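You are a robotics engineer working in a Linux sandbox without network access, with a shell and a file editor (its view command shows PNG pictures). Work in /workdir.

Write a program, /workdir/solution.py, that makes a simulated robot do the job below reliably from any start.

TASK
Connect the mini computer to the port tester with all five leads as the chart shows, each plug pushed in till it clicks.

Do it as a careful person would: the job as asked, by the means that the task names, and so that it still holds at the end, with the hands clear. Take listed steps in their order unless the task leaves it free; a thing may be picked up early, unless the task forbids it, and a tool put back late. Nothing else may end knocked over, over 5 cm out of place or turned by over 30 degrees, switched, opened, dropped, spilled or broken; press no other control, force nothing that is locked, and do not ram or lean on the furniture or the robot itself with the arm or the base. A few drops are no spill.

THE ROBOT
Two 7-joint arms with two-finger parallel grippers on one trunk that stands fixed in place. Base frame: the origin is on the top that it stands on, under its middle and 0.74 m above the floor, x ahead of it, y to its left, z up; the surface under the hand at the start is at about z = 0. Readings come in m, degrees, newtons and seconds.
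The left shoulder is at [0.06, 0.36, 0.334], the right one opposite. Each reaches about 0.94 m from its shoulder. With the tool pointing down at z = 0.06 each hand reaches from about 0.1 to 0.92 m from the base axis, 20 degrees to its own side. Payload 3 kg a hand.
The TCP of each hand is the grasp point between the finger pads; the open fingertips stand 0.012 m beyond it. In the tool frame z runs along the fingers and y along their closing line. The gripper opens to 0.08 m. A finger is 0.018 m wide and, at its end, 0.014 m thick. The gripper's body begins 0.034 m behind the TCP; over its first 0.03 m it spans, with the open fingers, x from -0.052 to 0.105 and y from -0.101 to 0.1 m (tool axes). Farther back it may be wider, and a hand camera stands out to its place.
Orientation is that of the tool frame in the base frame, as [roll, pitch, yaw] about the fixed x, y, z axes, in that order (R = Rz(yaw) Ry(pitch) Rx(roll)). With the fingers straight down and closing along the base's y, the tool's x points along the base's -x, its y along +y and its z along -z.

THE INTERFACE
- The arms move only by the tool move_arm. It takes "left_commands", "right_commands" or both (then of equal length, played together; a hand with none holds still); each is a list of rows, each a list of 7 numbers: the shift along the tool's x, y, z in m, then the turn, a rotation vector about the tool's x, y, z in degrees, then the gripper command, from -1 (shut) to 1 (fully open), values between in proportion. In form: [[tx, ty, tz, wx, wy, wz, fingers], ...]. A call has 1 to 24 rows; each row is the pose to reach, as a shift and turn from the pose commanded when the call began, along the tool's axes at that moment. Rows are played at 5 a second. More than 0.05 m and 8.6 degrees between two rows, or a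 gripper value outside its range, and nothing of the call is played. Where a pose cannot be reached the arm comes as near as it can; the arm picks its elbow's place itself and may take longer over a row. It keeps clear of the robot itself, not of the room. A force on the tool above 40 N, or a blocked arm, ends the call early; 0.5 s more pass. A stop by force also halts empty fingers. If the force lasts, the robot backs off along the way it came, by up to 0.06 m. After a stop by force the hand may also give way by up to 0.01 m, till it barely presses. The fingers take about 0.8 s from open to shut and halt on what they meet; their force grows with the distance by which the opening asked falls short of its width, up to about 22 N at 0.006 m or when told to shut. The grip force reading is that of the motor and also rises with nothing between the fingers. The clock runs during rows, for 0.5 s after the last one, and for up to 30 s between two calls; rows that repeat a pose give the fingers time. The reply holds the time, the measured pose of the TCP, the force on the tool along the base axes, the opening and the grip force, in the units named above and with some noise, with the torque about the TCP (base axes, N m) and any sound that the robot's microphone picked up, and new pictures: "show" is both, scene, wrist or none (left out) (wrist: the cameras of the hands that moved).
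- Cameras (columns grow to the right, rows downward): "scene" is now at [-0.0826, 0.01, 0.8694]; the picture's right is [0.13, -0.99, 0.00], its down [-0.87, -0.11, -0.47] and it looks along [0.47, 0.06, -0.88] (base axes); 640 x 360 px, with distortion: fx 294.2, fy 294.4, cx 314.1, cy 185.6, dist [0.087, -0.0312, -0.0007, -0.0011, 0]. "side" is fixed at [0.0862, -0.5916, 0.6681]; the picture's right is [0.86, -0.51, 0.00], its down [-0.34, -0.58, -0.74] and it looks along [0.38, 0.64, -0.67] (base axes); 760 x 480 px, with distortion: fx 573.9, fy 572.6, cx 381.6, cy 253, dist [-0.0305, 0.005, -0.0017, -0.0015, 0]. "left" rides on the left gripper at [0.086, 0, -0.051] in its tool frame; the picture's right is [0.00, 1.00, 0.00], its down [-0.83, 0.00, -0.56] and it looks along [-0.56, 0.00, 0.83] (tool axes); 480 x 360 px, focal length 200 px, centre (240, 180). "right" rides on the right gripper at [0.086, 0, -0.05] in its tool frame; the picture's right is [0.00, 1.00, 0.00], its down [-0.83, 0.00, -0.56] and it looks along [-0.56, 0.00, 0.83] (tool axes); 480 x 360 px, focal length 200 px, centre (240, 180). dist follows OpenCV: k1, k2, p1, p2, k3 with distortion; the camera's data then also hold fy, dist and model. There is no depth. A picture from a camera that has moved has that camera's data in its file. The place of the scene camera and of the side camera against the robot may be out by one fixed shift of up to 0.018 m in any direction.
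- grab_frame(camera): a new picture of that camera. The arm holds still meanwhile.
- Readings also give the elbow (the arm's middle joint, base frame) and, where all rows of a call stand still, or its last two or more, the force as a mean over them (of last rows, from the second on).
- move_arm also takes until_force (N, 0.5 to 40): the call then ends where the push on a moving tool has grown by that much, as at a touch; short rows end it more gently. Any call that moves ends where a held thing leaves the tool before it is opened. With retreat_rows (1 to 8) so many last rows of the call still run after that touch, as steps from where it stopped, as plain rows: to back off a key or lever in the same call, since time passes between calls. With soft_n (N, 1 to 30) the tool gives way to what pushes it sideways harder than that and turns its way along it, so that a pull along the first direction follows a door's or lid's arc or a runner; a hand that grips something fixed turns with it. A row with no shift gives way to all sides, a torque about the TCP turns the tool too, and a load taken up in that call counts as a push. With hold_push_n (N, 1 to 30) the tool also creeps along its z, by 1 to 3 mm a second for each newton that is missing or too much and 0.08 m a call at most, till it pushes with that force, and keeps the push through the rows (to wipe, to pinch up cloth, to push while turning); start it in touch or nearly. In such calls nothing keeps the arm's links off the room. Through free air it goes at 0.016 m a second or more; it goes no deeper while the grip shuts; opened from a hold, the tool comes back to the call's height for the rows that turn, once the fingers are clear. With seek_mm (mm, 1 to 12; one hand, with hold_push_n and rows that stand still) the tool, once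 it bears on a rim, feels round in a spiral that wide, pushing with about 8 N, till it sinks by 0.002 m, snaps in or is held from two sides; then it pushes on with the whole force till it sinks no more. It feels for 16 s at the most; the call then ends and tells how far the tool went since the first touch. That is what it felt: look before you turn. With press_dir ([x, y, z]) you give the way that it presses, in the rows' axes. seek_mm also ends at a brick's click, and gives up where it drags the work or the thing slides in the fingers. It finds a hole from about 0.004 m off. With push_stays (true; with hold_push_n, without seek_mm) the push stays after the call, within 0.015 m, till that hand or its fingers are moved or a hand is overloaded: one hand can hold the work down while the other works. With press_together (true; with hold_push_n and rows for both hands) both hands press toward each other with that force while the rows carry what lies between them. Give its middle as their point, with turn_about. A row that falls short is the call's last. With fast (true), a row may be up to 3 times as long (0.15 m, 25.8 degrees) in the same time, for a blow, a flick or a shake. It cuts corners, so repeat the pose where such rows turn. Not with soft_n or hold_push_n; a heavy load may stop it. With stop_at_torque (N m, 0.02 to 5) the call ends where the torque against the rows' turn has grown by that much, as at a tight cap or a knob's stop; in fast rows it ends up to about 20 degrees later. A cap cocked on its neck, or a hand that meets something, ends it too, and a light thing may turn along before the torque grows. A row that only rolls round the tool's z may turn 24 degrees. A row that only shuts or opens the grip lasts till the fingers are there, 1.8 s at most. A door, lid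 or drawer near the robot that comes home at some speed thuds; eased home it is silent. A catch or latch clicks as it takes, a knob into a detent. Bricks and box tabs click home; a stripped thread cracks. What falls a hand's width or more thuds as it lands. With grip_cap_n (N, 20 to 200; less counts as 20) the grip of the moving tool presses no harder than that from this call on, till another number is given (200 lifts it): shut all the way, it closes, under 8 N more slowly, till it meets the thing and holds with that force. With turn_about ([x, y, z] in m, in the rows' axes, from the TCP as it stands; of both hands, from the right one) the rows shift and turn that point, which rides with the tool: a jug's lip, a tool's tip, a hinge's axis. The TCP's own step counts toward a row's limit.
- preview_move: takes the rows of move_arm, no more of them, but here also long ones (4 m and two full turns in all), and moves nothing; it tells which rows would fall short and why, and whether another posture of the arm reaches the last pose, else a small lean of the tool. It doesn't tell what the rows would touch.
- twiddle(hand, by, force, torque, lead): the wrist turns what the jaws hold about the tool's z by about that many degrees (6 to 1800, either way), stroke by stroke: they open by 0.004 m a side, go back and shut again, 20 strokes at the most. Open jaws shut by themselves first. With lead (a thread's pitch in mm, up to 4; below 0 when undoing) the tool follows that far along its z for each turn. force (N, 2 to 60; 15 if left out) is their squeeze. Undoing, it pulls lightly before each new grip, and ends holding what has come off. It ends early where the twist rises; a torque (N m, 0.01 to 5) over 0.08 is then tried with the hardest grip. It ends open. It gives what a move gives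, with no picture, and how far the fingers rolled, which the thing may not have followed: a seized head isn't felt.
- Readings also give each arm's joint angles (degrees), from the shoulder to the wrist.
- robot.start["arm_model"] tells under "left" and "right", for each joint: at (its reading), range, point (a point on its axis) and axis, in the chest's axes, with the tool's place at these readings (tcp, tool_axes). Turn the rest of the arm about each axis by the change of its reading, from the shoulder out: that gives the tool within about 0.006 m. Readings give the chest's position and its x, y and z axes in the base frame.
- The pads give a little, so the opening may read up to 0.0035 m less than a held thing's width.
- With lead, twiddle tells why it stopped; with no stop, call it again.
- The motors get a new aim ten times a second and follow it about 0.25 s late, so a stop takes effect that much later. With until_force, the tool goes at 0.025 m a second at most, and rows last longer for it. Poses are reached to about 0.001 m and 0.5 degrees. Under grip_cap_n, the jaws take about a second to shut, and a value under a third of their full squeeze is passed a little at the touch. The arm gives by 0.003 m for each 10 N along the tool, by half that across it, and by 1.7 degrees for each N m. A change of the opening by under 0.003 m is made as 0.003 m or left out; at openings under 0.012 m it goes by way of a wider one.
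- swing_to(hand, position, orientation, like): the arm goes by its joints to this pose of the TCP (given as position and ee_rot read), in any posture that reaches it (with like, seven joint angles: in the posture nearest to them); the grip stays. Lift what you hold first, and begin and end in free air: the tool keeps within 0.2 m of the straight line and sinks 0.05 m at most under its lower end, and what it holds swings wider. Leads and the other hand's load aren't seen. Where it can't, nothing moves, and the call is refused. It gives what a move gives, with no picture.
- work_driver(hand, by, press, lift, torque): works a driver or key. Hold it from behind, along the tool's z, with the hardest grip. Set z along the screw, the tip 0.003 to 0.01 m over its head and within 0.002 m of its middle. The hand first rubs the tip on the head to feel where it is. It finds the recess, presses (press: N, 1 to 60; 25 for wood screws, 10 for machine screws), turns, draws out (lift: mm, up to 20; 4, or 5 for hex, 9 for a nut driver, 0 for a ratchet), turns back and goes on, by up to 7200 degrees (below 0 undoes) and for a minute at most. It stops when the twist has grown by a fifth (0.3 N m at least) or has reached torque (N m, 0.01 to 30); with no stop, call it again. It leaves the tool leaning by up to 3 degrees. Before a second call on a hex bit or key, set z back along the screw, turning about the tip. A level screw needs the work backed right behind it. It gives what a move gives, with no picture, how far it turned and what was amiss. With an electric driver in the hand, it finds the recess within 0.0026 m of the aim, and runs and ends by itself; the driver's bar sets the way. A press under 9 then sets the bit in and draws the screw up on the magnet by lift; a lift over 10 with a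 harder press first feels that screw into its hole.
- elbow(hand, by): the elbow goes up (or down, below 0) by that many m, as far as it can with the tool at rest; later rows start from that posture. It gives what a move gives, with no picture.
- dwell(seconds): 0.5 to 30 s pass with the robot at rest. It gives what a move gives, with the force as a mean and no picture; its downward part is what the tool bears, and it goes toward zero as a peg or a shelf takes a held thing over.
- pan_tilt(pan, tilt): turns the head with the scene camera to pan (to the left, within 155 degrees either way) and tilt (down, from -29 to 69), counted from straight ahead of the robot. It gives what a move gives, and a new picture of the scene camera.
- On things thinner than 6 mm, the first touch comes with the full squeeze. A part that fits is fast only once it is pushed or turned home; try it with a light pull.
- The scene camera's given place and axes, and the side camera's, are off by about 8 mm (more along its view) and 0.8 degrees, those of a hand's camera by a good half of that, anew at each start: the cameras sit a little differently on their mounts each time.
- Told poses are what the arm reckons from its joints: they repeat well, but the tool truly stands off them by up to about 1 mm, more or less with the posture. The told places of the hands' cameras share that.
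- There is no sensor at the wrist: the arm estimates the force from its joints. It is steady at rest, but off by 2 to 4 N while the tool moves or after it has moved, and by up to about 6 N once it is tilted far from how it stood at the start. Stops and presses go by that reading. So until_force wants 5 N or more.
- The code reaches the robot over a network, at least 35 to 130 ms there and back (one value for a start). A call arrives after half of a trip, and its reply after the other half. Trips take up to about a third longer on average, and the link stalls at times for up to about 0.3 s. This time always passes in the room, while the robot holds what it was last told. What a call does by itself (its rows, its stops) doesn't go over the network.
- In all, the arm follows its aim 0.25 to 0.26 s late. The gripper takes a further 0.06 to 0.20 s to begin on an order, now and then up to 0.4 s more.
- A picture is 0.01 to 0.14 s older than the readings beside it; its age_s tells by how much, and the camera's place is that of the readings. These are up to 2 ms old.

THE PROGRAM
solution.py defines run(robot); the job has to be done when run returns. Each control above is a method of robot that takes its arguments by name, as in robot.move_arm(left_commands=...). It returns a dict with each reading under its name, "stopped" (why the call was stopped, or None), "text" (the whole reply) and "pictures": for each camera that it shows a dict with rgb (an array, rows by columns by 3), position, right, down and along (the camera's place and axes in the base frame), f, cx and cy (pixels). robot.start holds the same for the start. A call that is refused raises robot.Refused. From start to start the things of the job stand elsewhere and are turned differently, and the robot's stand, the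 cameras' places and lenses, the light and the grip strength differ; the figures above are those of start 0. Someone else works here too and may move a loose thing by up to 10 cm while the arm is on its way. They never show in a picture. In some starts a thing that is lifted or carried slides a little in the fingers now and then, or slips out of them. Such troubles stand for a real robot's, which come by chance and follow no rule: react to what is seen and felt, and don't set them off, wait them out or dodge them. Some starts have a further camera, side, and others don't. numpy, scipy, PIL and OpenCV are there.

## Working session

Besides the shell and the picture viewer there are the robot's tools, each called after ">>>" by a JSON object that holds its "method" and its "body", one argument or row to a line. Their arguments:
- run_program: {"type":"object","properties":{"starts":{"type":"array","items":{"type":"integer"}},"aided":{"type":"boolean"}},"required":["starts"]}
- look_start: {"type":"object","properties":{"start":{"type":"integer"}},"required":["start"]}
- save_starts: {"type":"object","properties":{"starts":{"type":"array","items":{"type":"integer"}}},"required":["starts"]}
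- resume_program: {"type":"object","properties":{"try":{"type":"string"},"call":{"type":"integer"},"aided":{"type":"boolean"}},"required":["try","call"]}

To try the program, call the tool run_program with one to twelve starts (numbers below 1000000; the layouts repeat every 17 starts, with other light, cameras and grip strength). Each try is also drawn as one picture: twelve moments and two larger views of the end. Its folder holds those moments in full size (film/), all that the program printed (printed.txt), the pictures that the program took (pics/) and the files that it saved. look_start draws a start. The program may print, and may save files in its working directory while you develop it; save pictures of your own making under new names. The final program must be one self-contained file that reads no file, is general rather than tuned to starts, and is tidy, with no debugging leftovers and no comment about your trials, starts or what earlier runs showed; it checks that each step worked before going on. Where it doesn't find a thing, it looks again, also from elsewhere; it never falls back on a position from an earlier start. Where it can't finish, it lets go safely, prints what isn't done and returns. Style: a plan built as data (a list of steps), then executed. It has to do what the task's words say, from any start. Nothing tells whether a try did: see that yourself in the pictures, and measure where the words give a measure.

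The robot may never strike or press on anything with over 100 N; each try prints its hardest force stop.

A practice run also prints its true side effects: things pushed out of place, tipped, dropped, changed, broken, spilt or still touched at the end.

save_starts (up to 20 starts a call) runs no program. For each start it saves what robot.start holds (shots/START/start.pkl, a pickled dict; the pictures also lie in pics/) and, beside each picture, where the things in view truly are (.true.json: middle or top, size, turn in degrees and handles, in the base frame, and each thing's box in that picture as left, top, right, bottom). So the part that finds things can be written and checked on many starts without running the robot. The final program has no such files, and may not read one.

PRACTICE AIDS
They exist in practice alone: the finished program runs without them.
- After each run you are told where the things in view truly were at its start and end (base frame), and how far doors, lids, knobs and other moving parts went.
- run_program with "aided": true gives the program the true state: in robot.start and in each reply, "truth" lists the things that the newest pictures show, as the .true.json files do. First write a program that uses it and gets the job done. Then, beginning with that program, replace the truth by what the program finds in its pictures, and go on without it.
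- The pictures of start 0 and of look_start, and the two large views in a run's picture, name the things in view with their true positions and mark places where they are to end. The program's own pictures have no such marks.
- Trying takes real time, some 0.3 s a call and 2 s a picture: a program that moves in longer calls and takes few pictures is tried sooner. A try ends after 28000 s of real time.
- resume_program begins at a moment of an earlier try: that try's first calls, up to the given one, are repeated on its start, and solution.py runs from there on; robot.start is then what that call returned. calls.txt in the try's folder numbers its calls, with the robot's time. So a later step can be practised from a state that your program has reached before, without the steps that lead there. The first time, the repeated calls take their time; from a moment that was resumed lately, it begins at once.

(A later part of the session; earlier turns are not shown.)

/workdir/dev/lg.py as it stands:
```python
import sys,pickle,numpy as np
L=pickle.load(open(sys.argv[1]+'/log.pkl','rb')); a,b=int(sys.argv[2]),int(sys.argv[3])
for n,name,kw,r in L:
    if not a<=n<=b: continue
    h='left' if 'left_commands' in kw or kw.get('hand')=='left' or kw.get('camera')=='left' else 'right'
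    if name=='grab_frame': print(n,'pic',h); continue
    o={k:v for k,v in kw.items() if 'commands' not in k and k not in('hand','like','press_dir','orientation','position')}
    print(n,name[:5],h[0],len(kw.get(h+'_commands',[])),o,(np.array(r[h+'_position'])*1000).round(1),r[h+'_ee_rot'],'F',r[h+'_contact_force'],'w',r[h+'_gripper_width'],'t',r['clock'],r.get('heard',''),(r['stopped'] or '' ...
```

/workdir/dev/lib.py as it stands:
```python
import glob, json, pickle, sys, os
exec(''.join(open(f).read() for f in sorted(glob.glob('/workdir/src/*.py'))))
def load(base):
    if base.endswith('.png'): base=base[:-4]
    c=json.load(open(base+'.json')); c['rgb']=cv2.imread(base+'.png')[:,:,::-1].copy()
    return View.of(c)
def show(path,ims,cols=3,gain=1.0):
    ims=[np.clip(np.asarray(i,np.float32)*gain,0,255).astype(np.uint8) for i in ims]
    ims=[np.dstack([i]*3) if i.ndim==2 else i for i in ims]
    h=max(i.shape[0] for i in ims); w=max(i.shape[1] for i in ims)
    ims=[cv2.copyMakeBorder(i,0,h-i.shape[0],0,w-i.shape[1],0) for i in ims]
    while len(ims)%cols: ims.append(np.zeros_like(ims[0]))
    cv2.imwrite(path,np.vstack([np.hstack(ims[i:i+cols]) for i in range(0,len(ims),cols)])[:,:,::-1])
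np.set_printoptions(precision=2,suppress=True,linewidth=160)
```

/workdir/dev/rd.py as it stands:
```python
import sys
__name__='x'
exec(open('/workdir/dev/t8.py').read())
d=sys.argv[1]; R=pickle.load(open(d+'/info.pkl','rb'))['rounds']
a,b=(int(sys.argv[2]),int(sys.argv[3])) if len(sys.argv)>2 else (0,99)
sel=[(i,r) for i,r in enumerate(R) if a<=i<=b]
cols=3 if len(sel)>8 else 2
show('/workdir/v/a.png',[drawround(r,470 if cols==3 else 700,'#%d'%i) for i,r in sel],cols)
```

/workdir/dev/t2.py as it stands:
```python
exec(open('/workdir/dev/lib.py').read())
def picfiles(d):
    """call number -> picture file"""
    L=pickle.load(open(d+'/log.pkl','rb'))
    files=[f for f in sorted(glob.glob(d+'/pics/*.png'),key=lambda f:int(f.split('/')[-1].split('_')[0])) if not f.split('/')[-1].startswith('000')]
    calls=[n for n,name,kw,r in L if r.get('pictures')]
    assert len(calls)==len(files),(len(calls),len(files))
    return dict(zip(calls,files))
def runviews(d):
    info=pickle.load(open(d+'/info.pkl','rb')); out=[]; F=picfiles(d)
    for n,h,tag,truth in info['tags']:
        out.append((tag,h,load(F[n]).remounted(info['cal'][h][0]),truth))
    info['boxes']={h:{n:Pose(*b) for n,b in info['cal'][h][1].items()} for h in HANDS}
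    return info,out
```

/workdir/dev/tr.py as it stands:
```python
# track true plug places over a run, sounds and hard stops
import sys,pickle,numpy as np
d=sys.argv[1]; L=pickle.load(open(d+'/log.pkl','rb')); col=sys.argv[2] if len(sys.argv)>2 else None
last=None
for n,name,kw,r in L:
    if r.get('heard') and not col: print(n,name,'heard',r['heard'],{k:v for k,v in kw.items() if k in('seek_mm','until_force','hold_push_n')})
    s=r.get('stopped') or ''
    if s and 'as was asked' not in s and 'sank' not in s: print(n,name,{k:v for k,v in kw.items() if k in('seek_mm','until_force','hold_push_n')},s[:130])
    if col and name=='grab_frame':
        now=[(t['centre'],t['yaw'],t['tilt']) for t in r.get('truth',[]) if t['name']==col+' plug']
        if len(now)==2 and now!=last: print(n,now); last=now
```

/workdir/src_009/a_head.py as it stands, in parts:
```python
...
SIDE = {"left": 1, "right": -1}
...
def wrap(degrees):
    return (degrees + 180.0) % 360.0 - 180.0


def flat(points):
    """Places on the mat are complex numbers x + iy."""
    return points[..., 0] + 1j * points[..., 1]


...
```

```bash
cd /workdir && head -c 4200 runs/012_start69/printed.txt | cut -c1-125; python - <<'E'
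import pickle,numpy as np
L=pickle.load(open('runs/012_start69/log.pkl','rb')); last={}
for n,name,kw,r in L:
    if r.get('heard'): print(n,name,r['heard'])
    for t in r.get('truth',[]) or []:
        if t['name'] in('mini computer','port tester'):
            v=(*t['centre'],t['yaw'])
            if t['name'] not in last or np.abs(np.subtract(v,last[t['name']])).max()>0.0015: print(n,t['name'],v); last[t['name']]=v
E
```

```text
#0 c29 white>c [381. 256.] h84 s1.24 sweep 0.027 
#1 c46 white>c [381. 257.] h83 s1.25 sweep 0.081 
#2 c64 white>c [381. 256.] h83 s1.25 sweep 0.036 
#3 c79 white>c [350. 256.] h100 s1.26 sweep 0.025 
#4 c97 white>t [ 330. -259.] h-95 s1.25 shift 0.002 
#5 c116 white>c [324. 228.] h90 s1.25 shift 0.004 
#6 c133 white>c [340. 266.] h90 s1.26 connect 0.000 
#7 c154 green>t [ 304. -161.] h-90 s1.27 sweep 0.013 
#8 c170 green>t [ 284. -159.] h-50 s1.29 shift 0.003 
#9 c188 green>t [322. -99.] h-13 s1.29 connect 0.000 
SABOTAGE green tester 0.006 pops 0
#10 c209 black>c [270. 163.] h74 s0.88 shift 0.003 
#11 c226 black>c [235. 205.] h88 s0.95 connect 0.000 
#12 c247 black>t [ 268. -241.] h-79 s1.02 shift 0.005 
#13 c265 blue>c [233. 141.] h88 s1.27 shift 0.003 
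#14 c281 blue>c [208. 164.] h97 s1.28 connect 0.000 
SABOTAGE blue computer 0.0085 pops 0
#15 c299 blue>t [ 190. -267.] h-90 s1.23 tow 0.007 
#16 c320 blue>t [ 193. -216.] h-110 s1.27 connect 0.000 
#17 c340 red>c [155. 148.] h97 s1.27 connect 0.000 
SABOTAGE red computer 0.011 pops 1
#18 c365 black>t [ 159. -206.] h-117 s0.99 connect 0.000 
#19 c383 white>t [ 334. -298.] h-75 s1.26 connect 0.000 
SABOTAGE white tester 0.0135 pops 2
The white plug has come out of the tester.
#20 c409 white>t [361. -46.] h9 s1.21 sweep 0.025 other
Trying again, as the lead resists.
Trying again, as the white plug is not where it was thought to be.
#21 c446 white>t [355.  88.] h6 s0.00 tow 0.033 other
Trying again, as the lead resists.
#22 c466 green>c [264. 258.] h56 s1.06 shift 0.004 
#23 c481 green>c [286. 290.] h61 s1.29 connect 0.000 
Trying again, as the right arm stopped: stopped in row 6 (right hand): the force on the tool changed by as much as was asked;
#24 c498 green>c [293. 287.] h66 s1.29 shift 0.004 
#25 c513 green>c [294. 304.] h75 s1.29 connect 0.002 
Trying again, as the right arm stopped: stopped in row 6 (right hand): the force on the tool changed by as much as was asked;
#26 c530 green>c [296. 301.] h75 s1.28 shift 0.006 
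#27 c547 green>c [291. 282.] h80 s1.29 tow 0.007 
#28 c566 green>c [278. 265.] h85 s1.27 connect 0.004 
Trying again, as the right arm stopped: stopped in row 4 (right hand): the force on the tool changed by as much as was asked;
#29 c582 red>t [ 249. -340.] h-92 s1.14 sweep 0.005 
#30 c604 red>t [ 277. -341.] h-84 s1.25 connect 0.000 
Trying again, as the left arm stopped: stopped in row 2 (left hand): the force on the tool changed by as much as was asked; t
#31 c621 red>t [ 277. -341.] h-82 s1.26 shift 0.002 
#32 c636 red>t [ 291. -335.] h-75 s1.26 connect 0.002 
Trying again, as the left arm stopped: stopped in row 2 (left hand): the force on the tool changed by as much as was asked; t
#33 c653 red>t [ 289. -336.] h-74 s1.26 shift 0.004 
#34 c668 red>t [ 282. -323.] h-72 s1.27 connect 0.004 
Trying again, as the left arm stopped: stopped in row 3 (left hand): the force on the tool changed by as much as was asked; t
Trying again, as the white plug is not where it was thought to be.
#35 c691 white>t [355.  89.] h4 s0.00 tow 0.054 
Trying again, as the green plug is not where it was thought to be.
#36 c725 green>c [ 346. -108.] h2 s0.00 tow 0.053 
Trying again, as the lead resists.
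Trying again, as the white plug is not where it was thought to be.
#37 c755 white>t [337.  64.] h-160 s0.93 tow 0.055 
Trying again, as the fingers came down on something.
#38 c768 white>t [337.  64.] h-159 s0.95 tow 0.057 other
Trying again, as the lead resists.
#39 c796 white>t [275. -47.] h-8 s1.02 shift 0.005 
Trying again, as the plug stood on its edge.
#40 c812 red>t [ 284. -326.] h-54 s1.27 tow 0.009 
#41 c835 red>t [ 272. -170.] h-17 s1.28 connect 0.006 
Trying again, as the left arm stopped: stopped in row 3 (left hand
3 mini computer (0.441, 0.112, 0.028, -90.0)
8 port tester (0.441, -0.112, 0.039, -90.0)
142 move_arm snap
197 move_arm snap
236 move_arm snap
290 move_arm snap
291 mini computer (0.441, 0.111, 0.028, -89.0)
329 move_arm snap
349 move_arm snap
349 mini computer (0.441, 0.111, 0.028, -90.0)
350 move_arm pop
350 mini computer (0.439, 0.11, 0.028, -91.0)
374 move_arm snap
392 move_arm snap
393 move_arm pop
419 mini computer (0.439, 0.11, 0.028, -90.0)
420 mini computer (0.429, 0.107, 0.028, -85.0)
423 mini computer (0.421, 0.105, 0.028, -81.0)
424 move_arm pop, pop
424 mini computer (0.419, 0.107, 0.028, -83.0)
428 port tester (0.425, -0.105, 0.039, -98.0)
705 port tester (0.423, -0.106, 0.039, -97.0)
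706 move_arm pop
706 port tester (0.413, -0.113, 0.039, -89.0)
710 mini computer (0.398, 0.099, 0.028, -71.0)
780 move_arm pop
```

View /workdir/runs/012_start69/film.png

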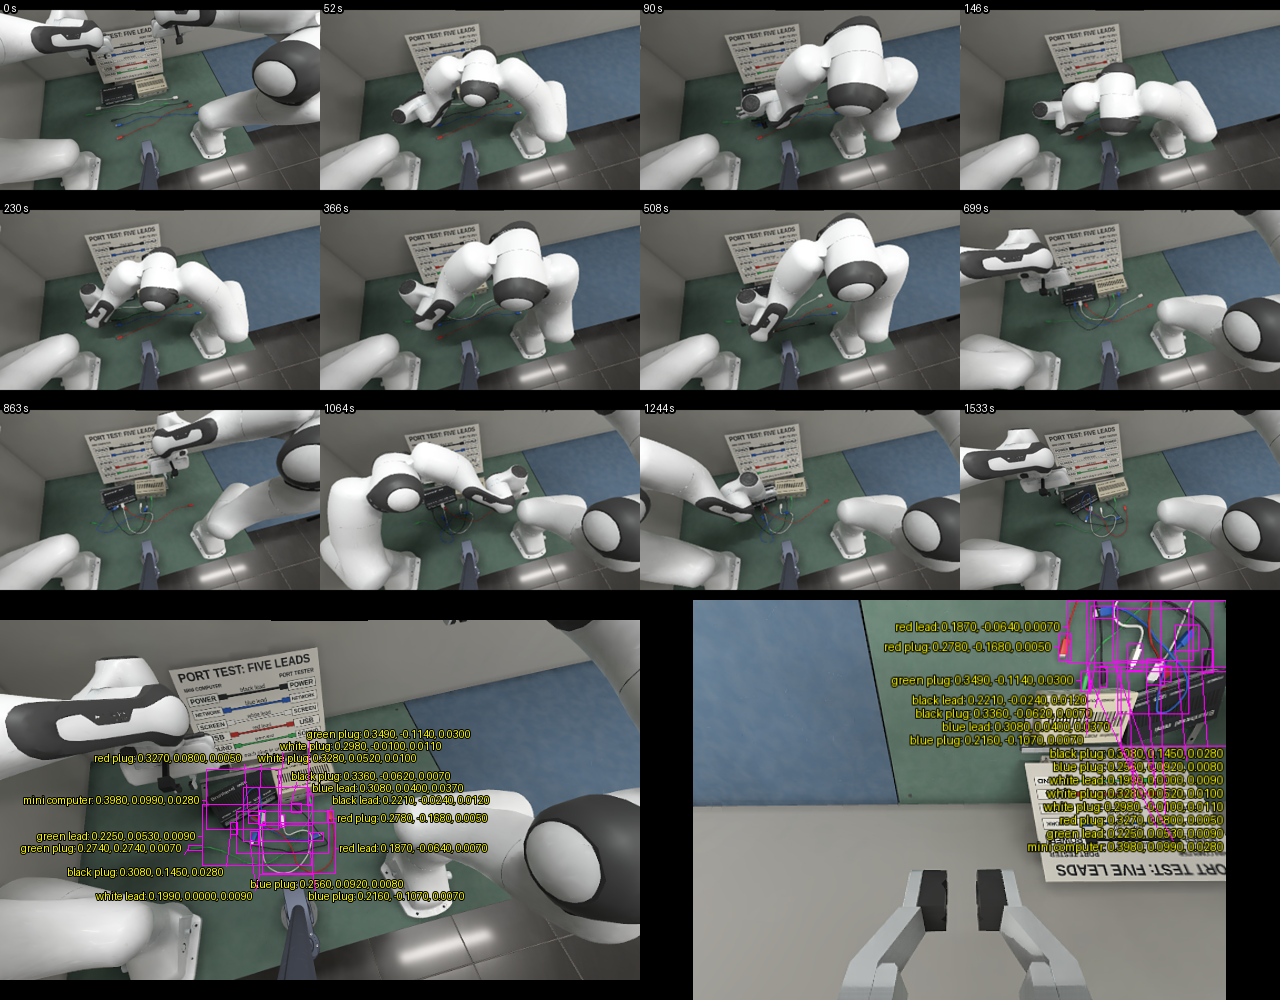

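```bash
cd /workdir && python dev/lg.py runs/012_start69 412 427 | cut -c1-170; python dev/tr.py runs/012_start77 | cut -c1-150 | head -30; grep -v again runs/012_start77/printed.txt | sed -n 18,36p | cut -c1-120; python dev/rd.py runs/012_start69 19 21; cp v/a.png v/b.png;  python dev/rd.py runs/012_start77 18 25
```

```text
412 swing r 0 {} [272.2  55.7 200. ] [179.9, 0.0, 179.9] F [0.8, 0.0, -0.2] w 0.0219 t 757.0    
413 move_ r 5 {} [272.4  54.9 114.8] [179.9, 0.0, 179.9] F [1.2, -1.7, -0.4] w 0.0 t 758.6    
414 move_ r 3 {} [272.8  55.2  58.2] [179.9, 0.0, 179.9] F [0.6, 0.8, 2.9] w 0.0 t 759.8    
415 move_ r 8 {'until_force': 8} [272.   55.1  26.7] [-179.6, -0.1, 179.9] F [1.6, -3.3, 1.5] w 0.0 t 761.9    
416 move_ r 12 {'until_force': 6} [273.1  55.6  13.2] [179.9, 0.0, -179.6] F [0.9, 0.9, 1.8] w 0.0 t 764.9    
417 move_ r 9 {'until_force': 6} [273.1  55.7  12.9] [179.9, 0.0, -179.6] F [1.8, 0.3, 2.5] w 0.0 t 766.0  in row 3 (right hand): the force on the tool changed by as much
418 move_ r 2 {} [273.3  55.6  14. ] [179.9, 0.0, -179.6] F [0.2, -0.8, 2.0] w 0.0 t 767.0    
419 move_ r 14 {'until_force': 8} [201.9  83.3  13.4] [179.8, 0.0, -179.9] F [6.2, -0.7, 1.0] w 0.0 t 771.0  in row 12 (right hand): the force on the tool changed by as m
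420 move_ r 3 {} [204.3  81.2 112.5] [-180.0, 0.1, 179.9] F [12.1, -2.7, -5.7] w 0.0 t 772.2    
421 move_ r 9 {'until_force': 15} [198.8  85.4  46.1] [179.9, 0.0, -179.7] F [2.2, -0.1, 1.9] w 0.0 t 775.9    
422 move_ r 2 {} [200.6  83.9  45.6] [-180.0, 0.1, -179.7] F [6.2, -3.0, 0.1] w 0.0481 t 777.5    
423 move_ r 2 {} [203.8  81.2 111.4] [-179.6, 0.3, 179.8] F [16.1, -9.6, -6.2] w 0.0483 t 778.4    
424 move_ r 8 {} [334.9 203.3 254.8] [179.0, -25.0, -179.0] F [1.4, -0.6, 3.4] w 0.05 t 780.6 pop, pop   
425 swing r 0 {} [340.1 199.6 250.2] [-179.9, -25.2, -179.9] F [0.5, -0.9, 3.8] w 0.05 t 781.9    
426 move_ r 3 {} [340.2 200.7 250.1] [-179.8, -24.7, -180.0] F [-0.1, -1.6, 1.4] w 0.05 t 783.0    
427 pic right
78 move_arm heard snap {'hold_push_n': 28}
99 move_arm heard snap {'hold_push_n': 28, 'seek_mm': 4}
120 move_arm heard snap {'hold_push_n': 28, 'seek_mm': 4}
141 move_arm heard snap {'hold_push_n': 28, 'seek_mm': 4}
181 move_arm heard snap {'hold_push_n': 28, 'seek_mm': 4}
202 move_arm heard snap {'hold_push_n': 28, 'seek_mm': 4}
203 move_arm heard pop {}
239 move_arm heard snap {'hold_push_n': 28, 'seek_mm': 4}
274 move_arm heard snap {'hold_push_n': 28, 'seek_mm': 4}
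275 move_arm heard pop {}
333 move_arm heard snap {'hold_push_n': 28, 'seek_mm': 4}
350 move_arm heard snap {'hold_push_n': 28, 'seek_mm': 4}
403 move_arm heard snap {'hold_push_n': 28, 'seek_mm': 4}
486 swing_to heard pop {}
681 swing_to {} stopped (left hand): the force on the tool passed its limit at 40 N (the readings are from after the stop); the commanded pose is 
683 move_arm {} stopped in row 6 (left hand): the arm was blocked (hand on something outside); the commanded pose is now the measured one
SABOTAGE white computer 0.0135 pops 2
The white plug has come out of the computer.
#13 c287 white>c [415. 162.] h-40 s1.29 tow 0.009 
#14 c309 white>c [377. 179.] h-32 s1.28 sweep 0.009 
#15 c324 white>c [357. 186.] h-29 s1.29 connect 0.002 
#16 c341 blue>c [296. 318.] h58 s1.28 connect 0.000 
#17 c359 green>c [260. 323.] h80 s1.30 shift 0.002 
#18 c374 green>c [260. 323.] h79 s1.30 sweep 0.005 
#19 c394 green>c [273. 330.] h83 s1.29 connect 0.000 
#20 c409 red>t [ 228. -258.] h-91 s1.23 sweep 0.005 
#21 c425 red>t [ 259. -266.] h-98 s1.27 connect 0.000 
#22 c449 red>t [ 423. -135.] h4 s0.92 tow 0.007 
#23 c474 red>t [391. 122.] h16 s0.00 None inf 
#24 c484 red>t [392. 113.] h8 s0.00 tow 0.015 other
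The red plug has come out of the computer.
#25 c503 red>t [348. 503.] h-65 s1.06 sweep 0.021 
#26 c530 red>c [397. 581.] h82 s0.79 tow 0.052 other
#27 c545 red>c [420. 385.] h148 s1.19 sweep 0.026 
#28 c562 red>c [347. 572.] h104 s0.79 sweep 0.237 other
```

View /workdir/v/b.png

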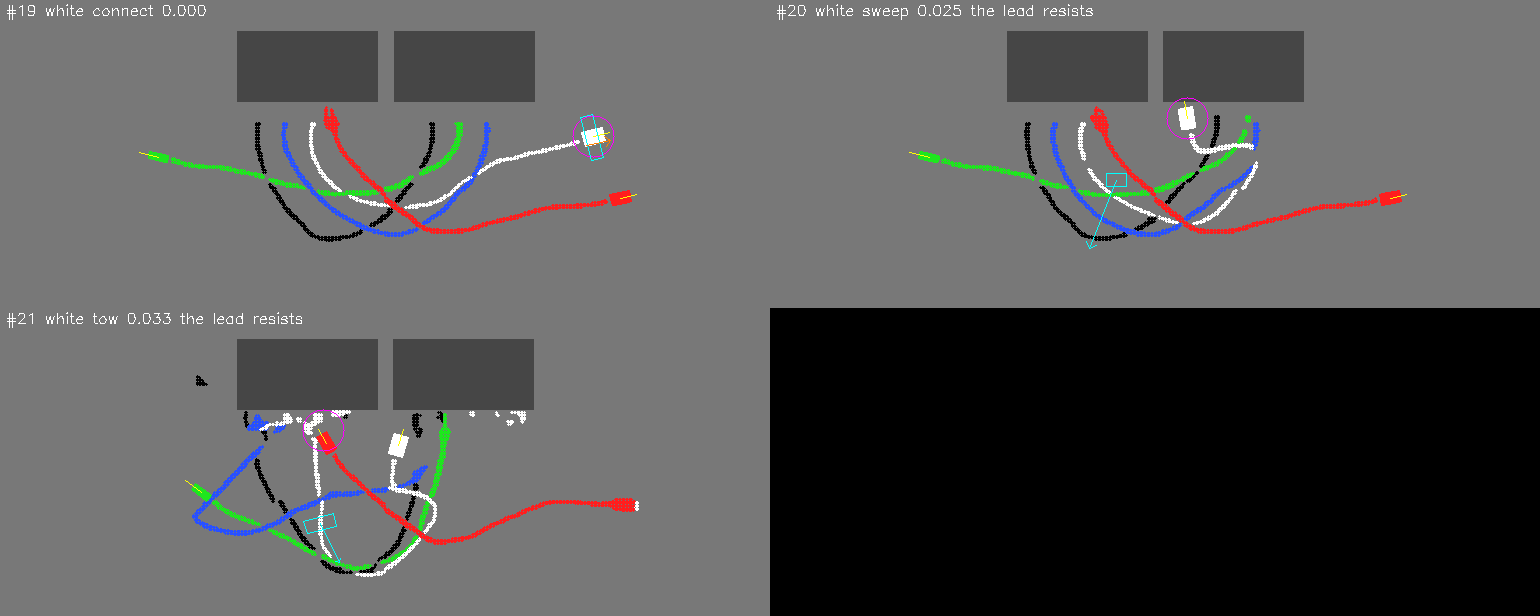

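View /workdir/v/a.png

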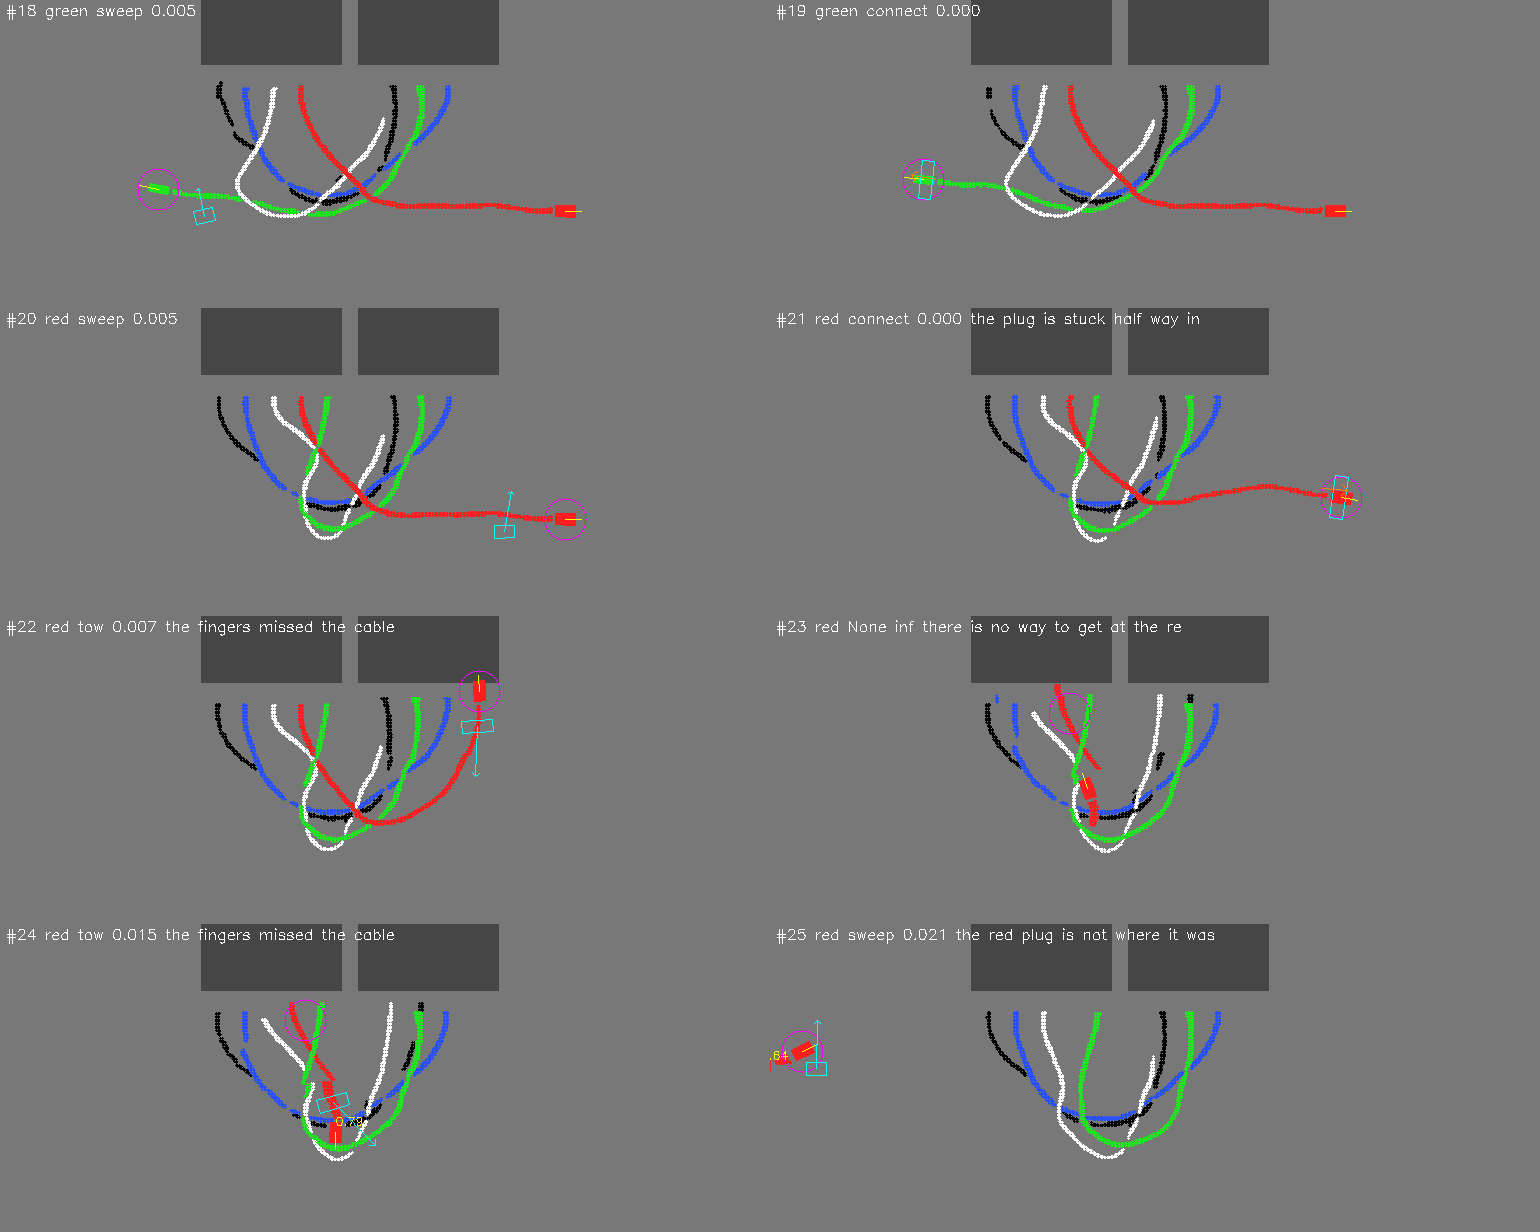

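```bash
cd /workdir && python dev/lg.py runs/012_start77 430 460 | cut -c1-190; cat > dev/pv.py <<'E'
import sys
exec(open('/workdir/dev/t2.py').read())
F=picfiles(sys.argv[1]); ns=[min(k for k in F if k>=int(a)) for a in sys.argv[2:]]; print(ns)
show('/workdir/v/a.png',[load(F[n]).rgb*1.2 for n in ns],3)
E
python dev/pv.py runs/012_start77 449 458 461 465 470 474
```

```text
430 move_ l 2 {} [ 260.3 -260.3   14.5] [179.7, 11.9, 81.1] F [0.5, 0.6, 0.6] w 0.015 t 812.3    
431 move_ l 18 {} [ 375.5 -133.7   71.1] [179.8, 13.9, 180.0] F [-0.9, 0.4, -1.0] w 0.0147 t 816.5    
432 move_ l 11 {'until_force': 8} [ 393.8 -132.7   39. ] [179.8, 13.9, 179.9] F [0.0, 0.9, -1.4] w 0.0147 t 819.3    
433 move_ l 12 {'until_force': 6} [ 410.2 -133.6   38.8] [179.4, 13.6, -179.8] F [-3.8, 2.5, -3.0] w 0.0147 t 822.3    
434 move_ l 5 {'hold_push_n': 28, 'seek_mm': 4} [ 413.3 -134.1   38.4] [179.8, 13.5, -179.8] F [-0.4, 2.1, -1.6] w 0.0147 t 829.1  in row 5 (left hand): it sank and bears again, or is held f
435 move_ l 12 {'hold_push_n': 28} [ 414.9 -134.    37.6] [179.4, 12.9, 179.9] F [-23.7, 5.6, 1.0] w 0.0147 t 832.1    
436 move_ l 19 {'hold_push_n': 28} [ 415.7 -134.4   37.1] [179.3, 12.5, -179.9] F [-28.2, 8.3, 4.3] w 0.0148 t 836.5    
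437 move_ l 19 {'hold_push_n': 28} [ 417.8 -134.    38.8] [179.6, 13.0, 179.9] F [-25.3, 7.4, 4.8] w 0.0147 t 840.9    
438 move_ l 12 {'until_force': 30} [ 414.8 -133.    38.6] [-179.9, 13.8, -179.7] F [14.6, -1.4, -4.1] w 0.0147 t 843.9    
439 move_ l 2 {} [ 414.8 -133.    38.6] [-179.9, 13.7, -179.7] F [-0.1, 1.6, -1.4] w 0.0217 t 845.5    
440 move_ l 2 {} [ 407.5 -134.3  114.5] [179.9, 13.7, -179.9] F [1.2, 0.7, -1.6] w 0.0217 t 846.5    
441 elbow l 0 {'by': 0.2} [ 407.8 -134.3  114.1] [179.8, 13.7, -179.9] F [0.4, 1.5, -2.4] w 0.0217 t 847.6    
442 move_ l 7 {} [ 390.8 -200.4  250.3] [-179.8, -25.0, -180.0] F [3.1, 0.8, 0.8] w 0.0217 t 849.6    
443 pic left
444 move_ l 13 {} [390.3 200.3 251.3] [179.9, -25.1, -179.8] F [2.6, 0.2, 0.4] w 0.0217 t 852.9    
445 elbow l 0 {'by': 0.2} [390.4 200.  251.3] [179.9, -25.1, -179.8] F [2.6, 0.2, 0.5] w 0.0217 t 853.8    
446 pic left
447 elbow l 0 {'by': 0.2} [390.4 200.  251.3] [179.9, -25.1, -179.8] F [2.6, 0.3, 0.5] w 0.0217 t 855.4    
448 move_ l 11 {} [ 418.5 -126.1  114.4] [179.9, 12.0, -177.5] F [1.9, 1.2, -0.6] w 0.0217 t 858.2    
449 pic left
450 move_ l 4 {} [ 372.7 -131.9  115. ] [-179.9, 0.0, -176.5] F [1.6, 0.4, -1.2] w 0.0157 t 860.8    
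451 move_ l 3 {} [ 372.7 -132.7   58.6] [-179.9, 0.0, -176.5] F [-0.2, 1.6, -0.3] w 0.0157 t 862.0    
452 move_ l 8 {'until_force': 8} [ 372.4 -132.1   26.6] [180.0, 0.0, -176.0] F [0.7, 0.6, -0.2] w 0.0157 t 864.2    
453 move_ l 12 {'until_force': 6} [ 371.6 -132.    13. ] [-180.0, 0.0, -176.5] F [2.2, 2.1, 1.1] w 0.0157 t 867.2    
454 move_ l 9 {'until_force': 6} [ 371.8 -132.1   12.3] [-180.0, 0.0, -176.5] F [1.7, 2.8, 2.1] w 0.0158 t 869.1  in row 6 (left hand): the force on the tool changed by as much as was asked;
455 move_ l 2 {} [ 371.6 -132.1   13. ] [-180.0, 0.0, -176.5] F [1.6, 1.9, 0.6] w 0.0157 t 870.1    
456 move_ l 2 {} [ 371.6 -132.1   13. ] [-180.0, 0.0, -176.5] F [1.6, 2.0, 0.7] w 0.0 t 871.3    
457 move_ l 3 {} [ 371.6 -131.7  115.2] [179.8, 0.0, -176.5] F [0.8, 1.8, 0.3] w 0.0 t 872.6    
458 move_ l 6 {} [ 390.7 -200.4  250.1] [180.0, -24.9, -179.8] F [2.0, 2.8, -1.2] w 0.0 t 874.6    
459 pic left
460 move_ l 13 {} [391.2 199.4 249.3] [179.8, -25.0, 179.8] F [3.3, 1.2, 1.3] w 0.0 t 878.0    
[449, 459, 462, 465, 471, 474]
```

View /workdir/v/a.png

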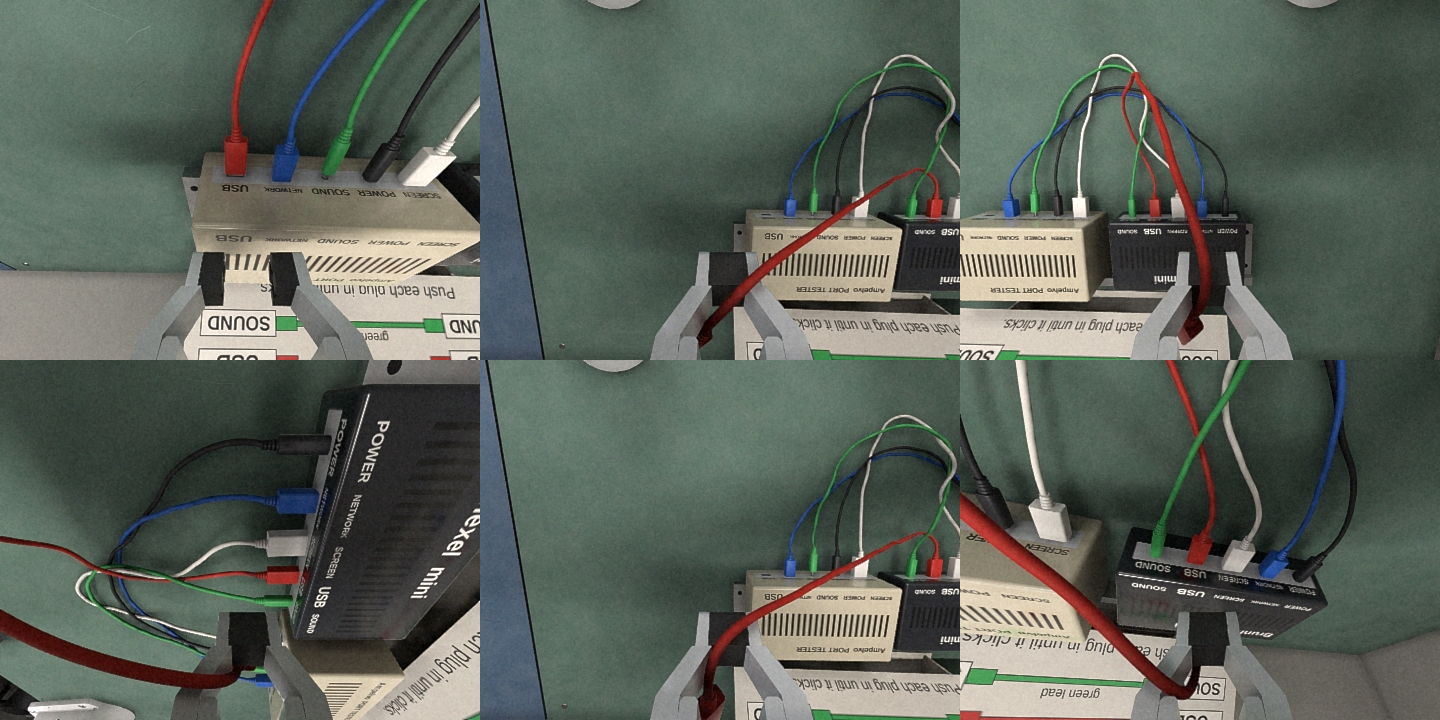

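```bash
cd /workdir && python - <<'E'
import pickle,numpy as np,glob
L=pickle.load(open('runs/012_start77/log.pkl','rb'))
for n,name,kw,r in L:
    if 428<=n<=449 and r.get('truth'):
        print(n,[(t['centre'],t['yaw'],t['tilt']) for t in r['truth'] if t['name']=='red plug'][-1:],r.get('left_moment'),r.get('left_gripper_width'),[(k,v) for k,v in r.items() if 'first' in k])
print()
for d in sorted(glob.glob('runs/012_*')):
    L=pickle.load(open(d+'/log.pkl','rb')); out=[]
    for i,(n,name,kw,r) in enumerate(L):
        if kw.get('seek_mm') and not r.get('heard'):
            h='left' if 'left_commands' in kw else 'right'; j=i
            while L[j+1][2].get('hold_push_n'): j+=1
            out.append((n,h[0],r[h+'_gripper_width'],j-i,L[j][3].get('heard')))
    print(d,out)
E
```

```text
428 [([0.258, -0.269, 0.005], 171.0, 90)] [0.01, 0.49, -0.13] 0.0321 []
429 [([0.258, -0.269, 0.005], 171.0, 90)] [-0.12, 0.27, -0.2] 0.0321 []
430 [([0.259, -0.269, 0.005], 172.0, 90)] [-0.11, 0.3, -0.2] 0.015 []
431 [([0.385, -0.134, 0.061], -90.0, 100)] [-0.03, 0.15, -0.29] 0.0147 []
432 [([0.403, -0.133, 0.029], -90.0, 100)] [-0.25, 0.14, -0.07] 0.0147 []
433 [([0.42, -0.134, 0.029], -90.0, 100)] [-0.15, 0.18, 0.04] 0.0147 []
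434 [([0.423, -0.134, 0.028], -90.0, 98)] [-0.27, 0.18, -0.13] 0.0147 [('the left tool went since the first touch', [0.002, -0.0001, 0.0001])]
435 [([0.423, -0.134, 0.027], -90.0, 100)] [-0.23, 0.41, 0.04] 0.0147 []
436 [([0.424, -0.134, 0.027], -89.0, 100)] [-0.2, 0.39, 0.17] 0.0148 []
437 [([0.425, -0.134, 0.028], -90.0, 96)] [-0.27, 0.33, -0.03] 0.0147 []
438 [([0.422, -0.133, 0.028], -90.0, 97)] [-0.15, -0.01, -0.39] 0.0147 []
439 [([0.422, -0.133, 0.029], -90.0, 94)] [-0.23, -0.03, -0.34] 0.0217 []
440 [([0.422, -0.133, 0.029], -90.0, 94)] [-0.08, 0.17, -0.25] 0.0217 []
441 [([0.422, -0.133, 0.029], -90.0, 94)] [-0.16, 0.15, -0.06] 0.0217 []
442 [([0.422, -0.133, 0.029], -90.0, 94)] [0.0, 0.47, 0.0] 0.0217 []
443 [([0.422, -0.133, 0.029], -90.0, 94)] None None []
444 [([0.422, -0.133, 0.029], -90.0, 94)] [0.04, 0.32, -0.12] 0.0217 []
445 [([0.422, -0.133, 0.029], -90.0, 94)] [0.04, 0.31, -0.12] 0.0217 []
446 [([0.422, -0.133, 0.029], -90.0, 94)] None None []
447 [([0.422, -0.133, 0.029], -90.0, 94)] [0.03, 0.3, -0.12] 0.0217 []
448 [([0.422, -0.133, 0.029], -90.0, 94)] [-0.21, 0.36, -0.18] 0.0217 []
449 [([0.422, -0.133, 0.029], -90.0, 94)] None None []

runs/012_start69 [(235, 'r', 0.0101, 1, 'snap')]
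runs/012_start73 []
runs/012_start77 [(77, 'l', 0.0192, 1, 'snap'), (434, 'l', 0.0147, 3, None)]
runs/012_start83 [(440, 'l', 0.0094, 1, 'snap')]
```

```bash
cd /workdir && python dev/tr.py runs/012_start73 | grep -v heard | cut -c1-140; python dev/lg.py runs/012_start73 525 535 | cut -c1-150;  python dev/lg.py runs/012_start83 640 648 | cut -c1-170; python - <<'E'
import pickle,numpy as np,glob,collections
T=collections.defaultdict(list)
for d in sorted(glob.glob('runs/009_*')+glob.glob('runs/010_*')+glob.glob('runs/012_*')):
    L=pickle.load(open(d+'/log.pkl','rb'))
    for i,(n,name,kw,r) in enumerate(L):
        if kw.get('seek_mm')==4:
            h='left' if 'left_commands' in kw else 'right'; q=L[i-2][3]; p=np.array(q[h+'_position'])
            ts=[t for t in q.get('truth',[]) if 'plug' in t['name'] and np.linalg.norm(t['centre']-p)<0.02]
            if ts: T[ts[0]['name']].append(round(ts[0]['tilt']-90-(q[h+'_ee_rot'][1]-12)))
for k,v in T.items(): print(k,sorted(v))
E
```

```text
95 move_arm {'until_force': 6} stopped in row 4 (left hand): the force on the tool passed its limit at 40 N (the readings are from after the
585 move_arm {} stopped in row 2 (left hand): the force on the tool passed its limit at 40 N (the readings are from after the stop); the com
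525 move_ r 6 {} [410.5 235.3 114.7] [180.0, 12.0, -179.9] F [-2.3, 1.3, -0.7] w 0.0161 t 996.1    
526 elbow r 0 {'by': 0.2} [410.5 235.1 114.9] [180.0, 12.0, -179.9] F [0.1, 1.7, -1.4] w 0.0161 t 997.3    
527 move_ r 2 {} [411.  235.4  84.4] [180.0, 12.0, -179.9] F [-0.7, 0.6, 0.1] w 0.0161 t 998.3    
528 move_ r 8 {'until_force': 8} [411.6 234.6  53.6] [180.0, 12.0, -179.9] F [-1.7, 0.8, 0.8] w 0.0161 t 1000.6    
529 move_ r 12 {'until_force': 6} [410.8 234.8  38.5] [-180.0, 12.0, 179.7] F [0.2, -0.2, 1.7] w 0.0161 t 1003.6    
530 move_ r 2 {} [410.8 234.8  38.6] [-180.0, 12.0, 179.7] F [0.3, 0.2, 1.7] w 0.0102 t 1004.8    
531 move_ r 5 {'hold_push_n': 28} [412.  235.3  39.1] [-179.5, 11.1, 179.8] F [-27.2, -9.3, 7.5] w 0.0105 t 1006.5    
532 move_ r 2 {} [411.9 235.   39.2] [-179.5, 11.1, 179.8] F [2.1, 1.1, 2.1] w 0.0174 t 1008.5    
533 move_ r 2 {} [423.6 234.1 114.8] [179.7, 11.9, 179.7] F [2.0, 0.3, -1.0] w 0.0174 t 1009.5    
534 move_ r 3 {} [410.7 198.1 114.8] [-179.8, 12.1, 179.8] F [-0.8, 2.6, -0.4] w 0.0223 t 1010.8    
535 move_ r 2 {} [411.2 199.2  83.3] [-179.8, 12.1, -179.7] F [0.4, -0.7, 1.1] w 0.0223 t 1011.8    
640 move_ r 2 {} [412.7 190.7  39.8] [180.0, 11.8, -180.0] F [-0.1, -0.8, 1.6] w 0.0092 t 1164.7    
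641 move_ r 5 {'hold_push_n': 28} [414.9 191.3  39.8] [-179.5, 11.1, -179.8] F [-29.4, -12.3, 8.5] w 0.0092 t 1166.3    
642 move_ r 2 {} [414.9 191.1  39.8] [-179.5, 11.1, -179.8] F [0.4, -1.0, 1.2] w 0.0162 t 1168.3    
643 move_ r 2 {} [427.  190.3 114.8] [-180.0, 11.5, -180.0] F [-0.7, 0.5, -1.8] w 0.0162 t 1169.2    
644 move_ r 3 {} [412.  227.  115.2] [180.0, 12.4, 180.0] F [0.2, -0.7, -0.2] w 0.0231 t 1170.4    
645 move_ r 2 {} [412.3 226.5  85.4] [-180.0, 11.9, -180.0] F [-0.2, -1.1, -0.4] w 0.0231 t 1171.4    
646 move_ r 8 {'until_force': 8} [412.1 226.2  53.8] [-180.0, 11.9, -180.0] F [-0.6, 0.0, -0.3] w 0.0231 t 1173.6    
647 move_ r 12 {'until_force': 6} [411.9 227.2  43. ] [179.9, 11.9, -180.0] F [-1.4, -1.2, 1.1] w 0.023 t 1176.4  in row 11 (right hand): the force on the tool changed by
648 move_ r 2 {} [412.2 226.7 114.1] [-180.0, 11.9, -180.0] F [-0.5, -0.5, -0.8] w 0.0231 t 1177.3    
black plug [-9, -4, -3, -1, -1, -1, -1, -1, -1, -1, -1, -1, 0, 0, 0, 0, 0, 0, 0, 0, 0, 0, 0, 0, 0, 0, 0, 0, 1, 1, 1, 2, 3]
red plug [-2, 0, 0, 0, 0, 0, 0, 0, 0, 0, 0, 0, 0, 0, 0, 0, 0, 0, 0, 0, 0, 0, 0, 0, 1, 1, 1, 2, 3, 3, 4, 8]
white plug [-9, -9, -7, -6, -5, -2, -2, -1, -1, 0, 0, 0, 0, 0, 0, 0, 0, 0, 0, 0, 0, 0, 0, 0, 0, 0, 0, 0, 1, 1, 2, 2, 3, 4]
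blue plug [-2, -2, -1, -1, 0, 0, 0, 0, 0, 0, 0, 0, 0, 0, 0, 0, 0, 0, 0, 0, 0, 0, 0, 0, 0, 0, 0, 0, 0, 0, 0, 0, 0, 0, 0, 3, 4]
green plug [-8, -2, 0, 0, 0, 0, 0, 0, 0, 0, 0, 0, 0, 0, 0, 0, 0, 0, 0, 0, 0, 0, 0, 0, 0, 0, 0, 0, 1, 1, 1, 4]
```

```bash
cd /workdir && python - <<'E'
exec(open('dev/lib.py').read())
# right-arm low poses near the left foot: reached or not
rows=[]
for d in sorted(glob.glob('runs/009_*')+glob.glob('runs/010_*')+glob.glob('runs/012_*')):
    I=pickle.load(open(d+'/info.pkl','rb')); L={n:(nm,kw,r) for n,nm,kw,r in pickle.load(open(d+'/log.pkl','rb'))}
    for r in I['rounds']:
        if not r['steps']: continue
        k=r['steps'][0][1]; p,R=k['pose']; h=k['arm']; fl=p-0.21*R[:,2]
        other=np.array([0.06,-0.36*SIDE[h]]); own=np.array([0.06,0.36*SIDE[h]])
        bad='out of reach' in r.get('end','') or 'no way' in r.get('end','') or 'refused' in r.get('end','')
        do=np.linalg.norm(fl[:2]-other); dm=np.linalg.norm(fl[:2])
        if bad or do<0.2: 
            j=''
            if bad:
                n=[n for n,t in I['notes'] if n>r['n']][0]; q=L[n][2]; j=(n,np.round(q[h+'_position'],3),q[h+'_joint angles'])
            rows.append((bad,round(do,3),'%s %s %s p%s head %d lean %d other %.3f mast %.3f'%(d[-2:],h[0],r['way'],(p*1000).round(),np.degrees(np.angle(flat(R[:,1])))-90,np.degrees(np.arcsin(-R[2,0]*-1)),do,dm),j))
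for b,do,t,j in sorted(rows,key=lambda x:x[:2]): print('BAD' if b else '   ',t,j)
E
```

```text
Traceback (most recent call last):
  File "<stdin>", line 15, in <module>
KeyError: 219
```

```bash
cd /workdir && cat > dev/reach.py <<'E'
exec(open('/workdir/dev/lib.py').read())
rows=[]
for d in sys.argv[1:]:
    I=pickle.load(open(d+'/info.pkl','rb')); L={n:(nm,kw,r) for n,nm,kw,r in pickle.load(open(d+'/log.pkl','rb'))}
    for r in I['rounds']:
        if not r['steps']: continue
        k=r['steps'][0][1]; p,R=k['pose']; h=k['arm']; fl=p-0.21*R[:,2]
        other=np.array([0.06,-0.36*SIDE[h]])
        bad='out of reach' in r.get('end','') or 'found no way' in r.get('end','')
        do=np.linalg.norm(fl[:2]-other); dm=np.linalg.norm(fl[:2])
        if bad or do<0.2: 
            j=''
            if bad:
                n=[n for n,t in I['notes'] if n>r['n']][0]; n=max(m for m in L if m<=n and L[m][0]!='grab_frame'); q=L[n][2]; j=(n,(np.array(q[h+'_position'])*1000).round(),np.round(q[h+'_joint angles']))
            rows.append((bad,round(do,3),'%s %s %s p%s head %d lean %d other %.3f mast %.3f'%(d[-2:],h[0],r['way'],(p*1000).round(),wrap(np.degrees(np.angle(flat(R[:,1])))-90),np.degrees(np.arcsin(R[2,0])),do,dm),j))
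for b,do,t,j in sorted(rows,key=lambda x:x[:2]): print('BAD' if b else '   ',t,*j)
E
python dev/reach.py runs/009_* runs/010_* runs/012_*
```

```text
    83 r sweep p[231. 324.  13.] head 160 lean 0 other 0.175 mast 0.398
    83 r sweep p[346. 375.  16.] head 179 lean 31 other 0.176 mast 0.443
    54 r tow p[170. 210.  12.] head 98 lean 0 other 0.186 mast 0.270
    55 r sweep p[361. 351.  15.] head 179 lean 32 other 0.190 mast 0.431
    73 r sweep p[250. 341.  13.] head 141 lean 0 other 0.191 mast 0.423
    77 r sweep p[221. 258.  13.] head -168 lean 0 other 0.191 mast 0.340
    65 r connect p[271. 281.  14.] head 14 lean -12 other 0.192 mast 0.354
    63 r sweep p[188. 217.  13.] head 179 lean 0 other 0.192 mast 0.287
    57 r sweep p[253. 382.  12.] head 143 lean 0 other 0.195 mast 0.459
    67 r tow p[216. 242.  13.] head 116 lean 0 other 0.195 mast 0.324
    73 r sweep p[215. 243.  13.] head 113 lean 0 other 0.195 mast 0.324
    55 r sweep p[369. 371.  15.] head 179 lean 32 other 0.198 mast 0.452
BAD 65 r sweep p[213. 337.  12.] head 179 lean 0 other 0.154 mast 0.399 313 [ 342. -200.  252.] [ 37. -19. -13. 149.   6.  72.  22.]
BAD 65 r sweep p[217. 332.  12.] head 179 lean 0 other 0.159 mast 0.397 298 [ 360. -400.  550.] [ -9. -43.   1. 125.   0.  98.  -8.]
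BAD 83 r sweep p[224. 379.  13.] head 179 lean 0 other 0.165 mast 0.440 469 [ 392. -200.  249.] [ 18. -10.   4. 141.  10.  73.  16.]
BAD 63 r sweep p[247. 150.  16.] head 134 lean 32 other 0.170 mast 0.285 259 [248. 150. 193.] [ 89.  20. -12. 114. -24.  67. -44.]
BAD 57 r sweep p[345. 380.  15.] head 179 lean 32 other 0.175 mast 0.446 307 [ 391. -200.  249.] [ 44. -12. -22. 142.   5.  72.  21.]
BAD 69 l sweep p[ 230. -283.   13.] head -178 lean 0 other 0.186 mast 0.365 583 [360. 400. 550.] [ -9. -43.   1. 125.   0.  98.  -8.]
BAD 64 r tow p[188. 222.  13.] head 87 lean 0 other 0.188 mast 0.291 248 [ 361. -400.  550.] [ -9. -43.   1. 125.   0.  98.  -8.]
BAD 83 r tow p[256. 324.  13.] head 91 lean 0 other 0.199 mast 0.412 484 [254. 323. 114.] [ 48.  49.  33.  86. -31.  54.  -1.]
BAD 64 r connect p[262. 376.  15.] head 86 lean -12 other 0.201 mast 0.422 152 [262. 377. 111.] [ 56.  51.  23.  82. -23.  40.  -1.]
BAD 83 r tow p[257. 311.  13.] head 87 lean 0 other 0.203 mast 0.403 493 [254. 310. 110.] [ 51.  46.  27.  90. -25.  51.   0.]
BAD 77 r shift p[260. 323.  17.] head 80 lean 0 other 0.204 mast 0.415 363 [260. 323. 109.] [ 52.  48.  27.  86. -25.  52.   7.]
BAD 62 r sweep p[162. 180.  13.] head -98 lean 0 other 0.207 mast 0.242 129 [ 389. -200.  248.] [ 43. -12. -21. 142.   6.  73.  20.]
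BAD 65 r sweep p[198. 313.  14.] head 159 lean -19 other 0.217 mast 0.391 319 [342. 200. 250.] [55. 26.  2. 94. 21. 75. 50.]
BAD 65 r sweep p[202. 315.  14.] head 144 lean -19 other 0.219 mast 0.377 308 [344. 200. 252.] [55. 26.  2. 94. 20. 75. 50.]
BAD 54 r sweep p[154. 222.  15.] head 0 lean 32 other 0.247 mast 0.345 218 [ 360. -400.  550.] [ -9. -43.   1. 125.   1.  98.  -8.]
BAD 58 l connect p[ 244. -185.   14.] head -71 lean -12 other 0.276 mast 0.271 362 [359. 400. 551.] [ -9. -43.   1. 125.   1.  98.  -8.]
BAD 77 r sweep p[344. 418.  15.] head 89 lean -19 other 0.283 mast 0.488 799 [348. 422.  82.] [ 73.  64.  -6.  62.  22.  36. -33.]
BAD 63 l connect p[ 276. -161.   15.] head -47 lean -11 other 0.298 mast 0.278 420 [360. 400. 550.] [ -9. -43.   1. 125.   0.  98.  -8.]
BAD 67 l connect p[ 374. -243.   15.] head -79 lean -12 other 0.346 mast 0.417 358 [360. 400. 550.] [ -9. -43.   1. 125.   1.  98.  -8.]
BAD 64 l connect p[269. -73.  15.] head -90 lean -12 other 0.392 mast 0.271 146 [360. 401. 550.] [ -9. -43.   1. 125.   0.  98.  -8.]
```

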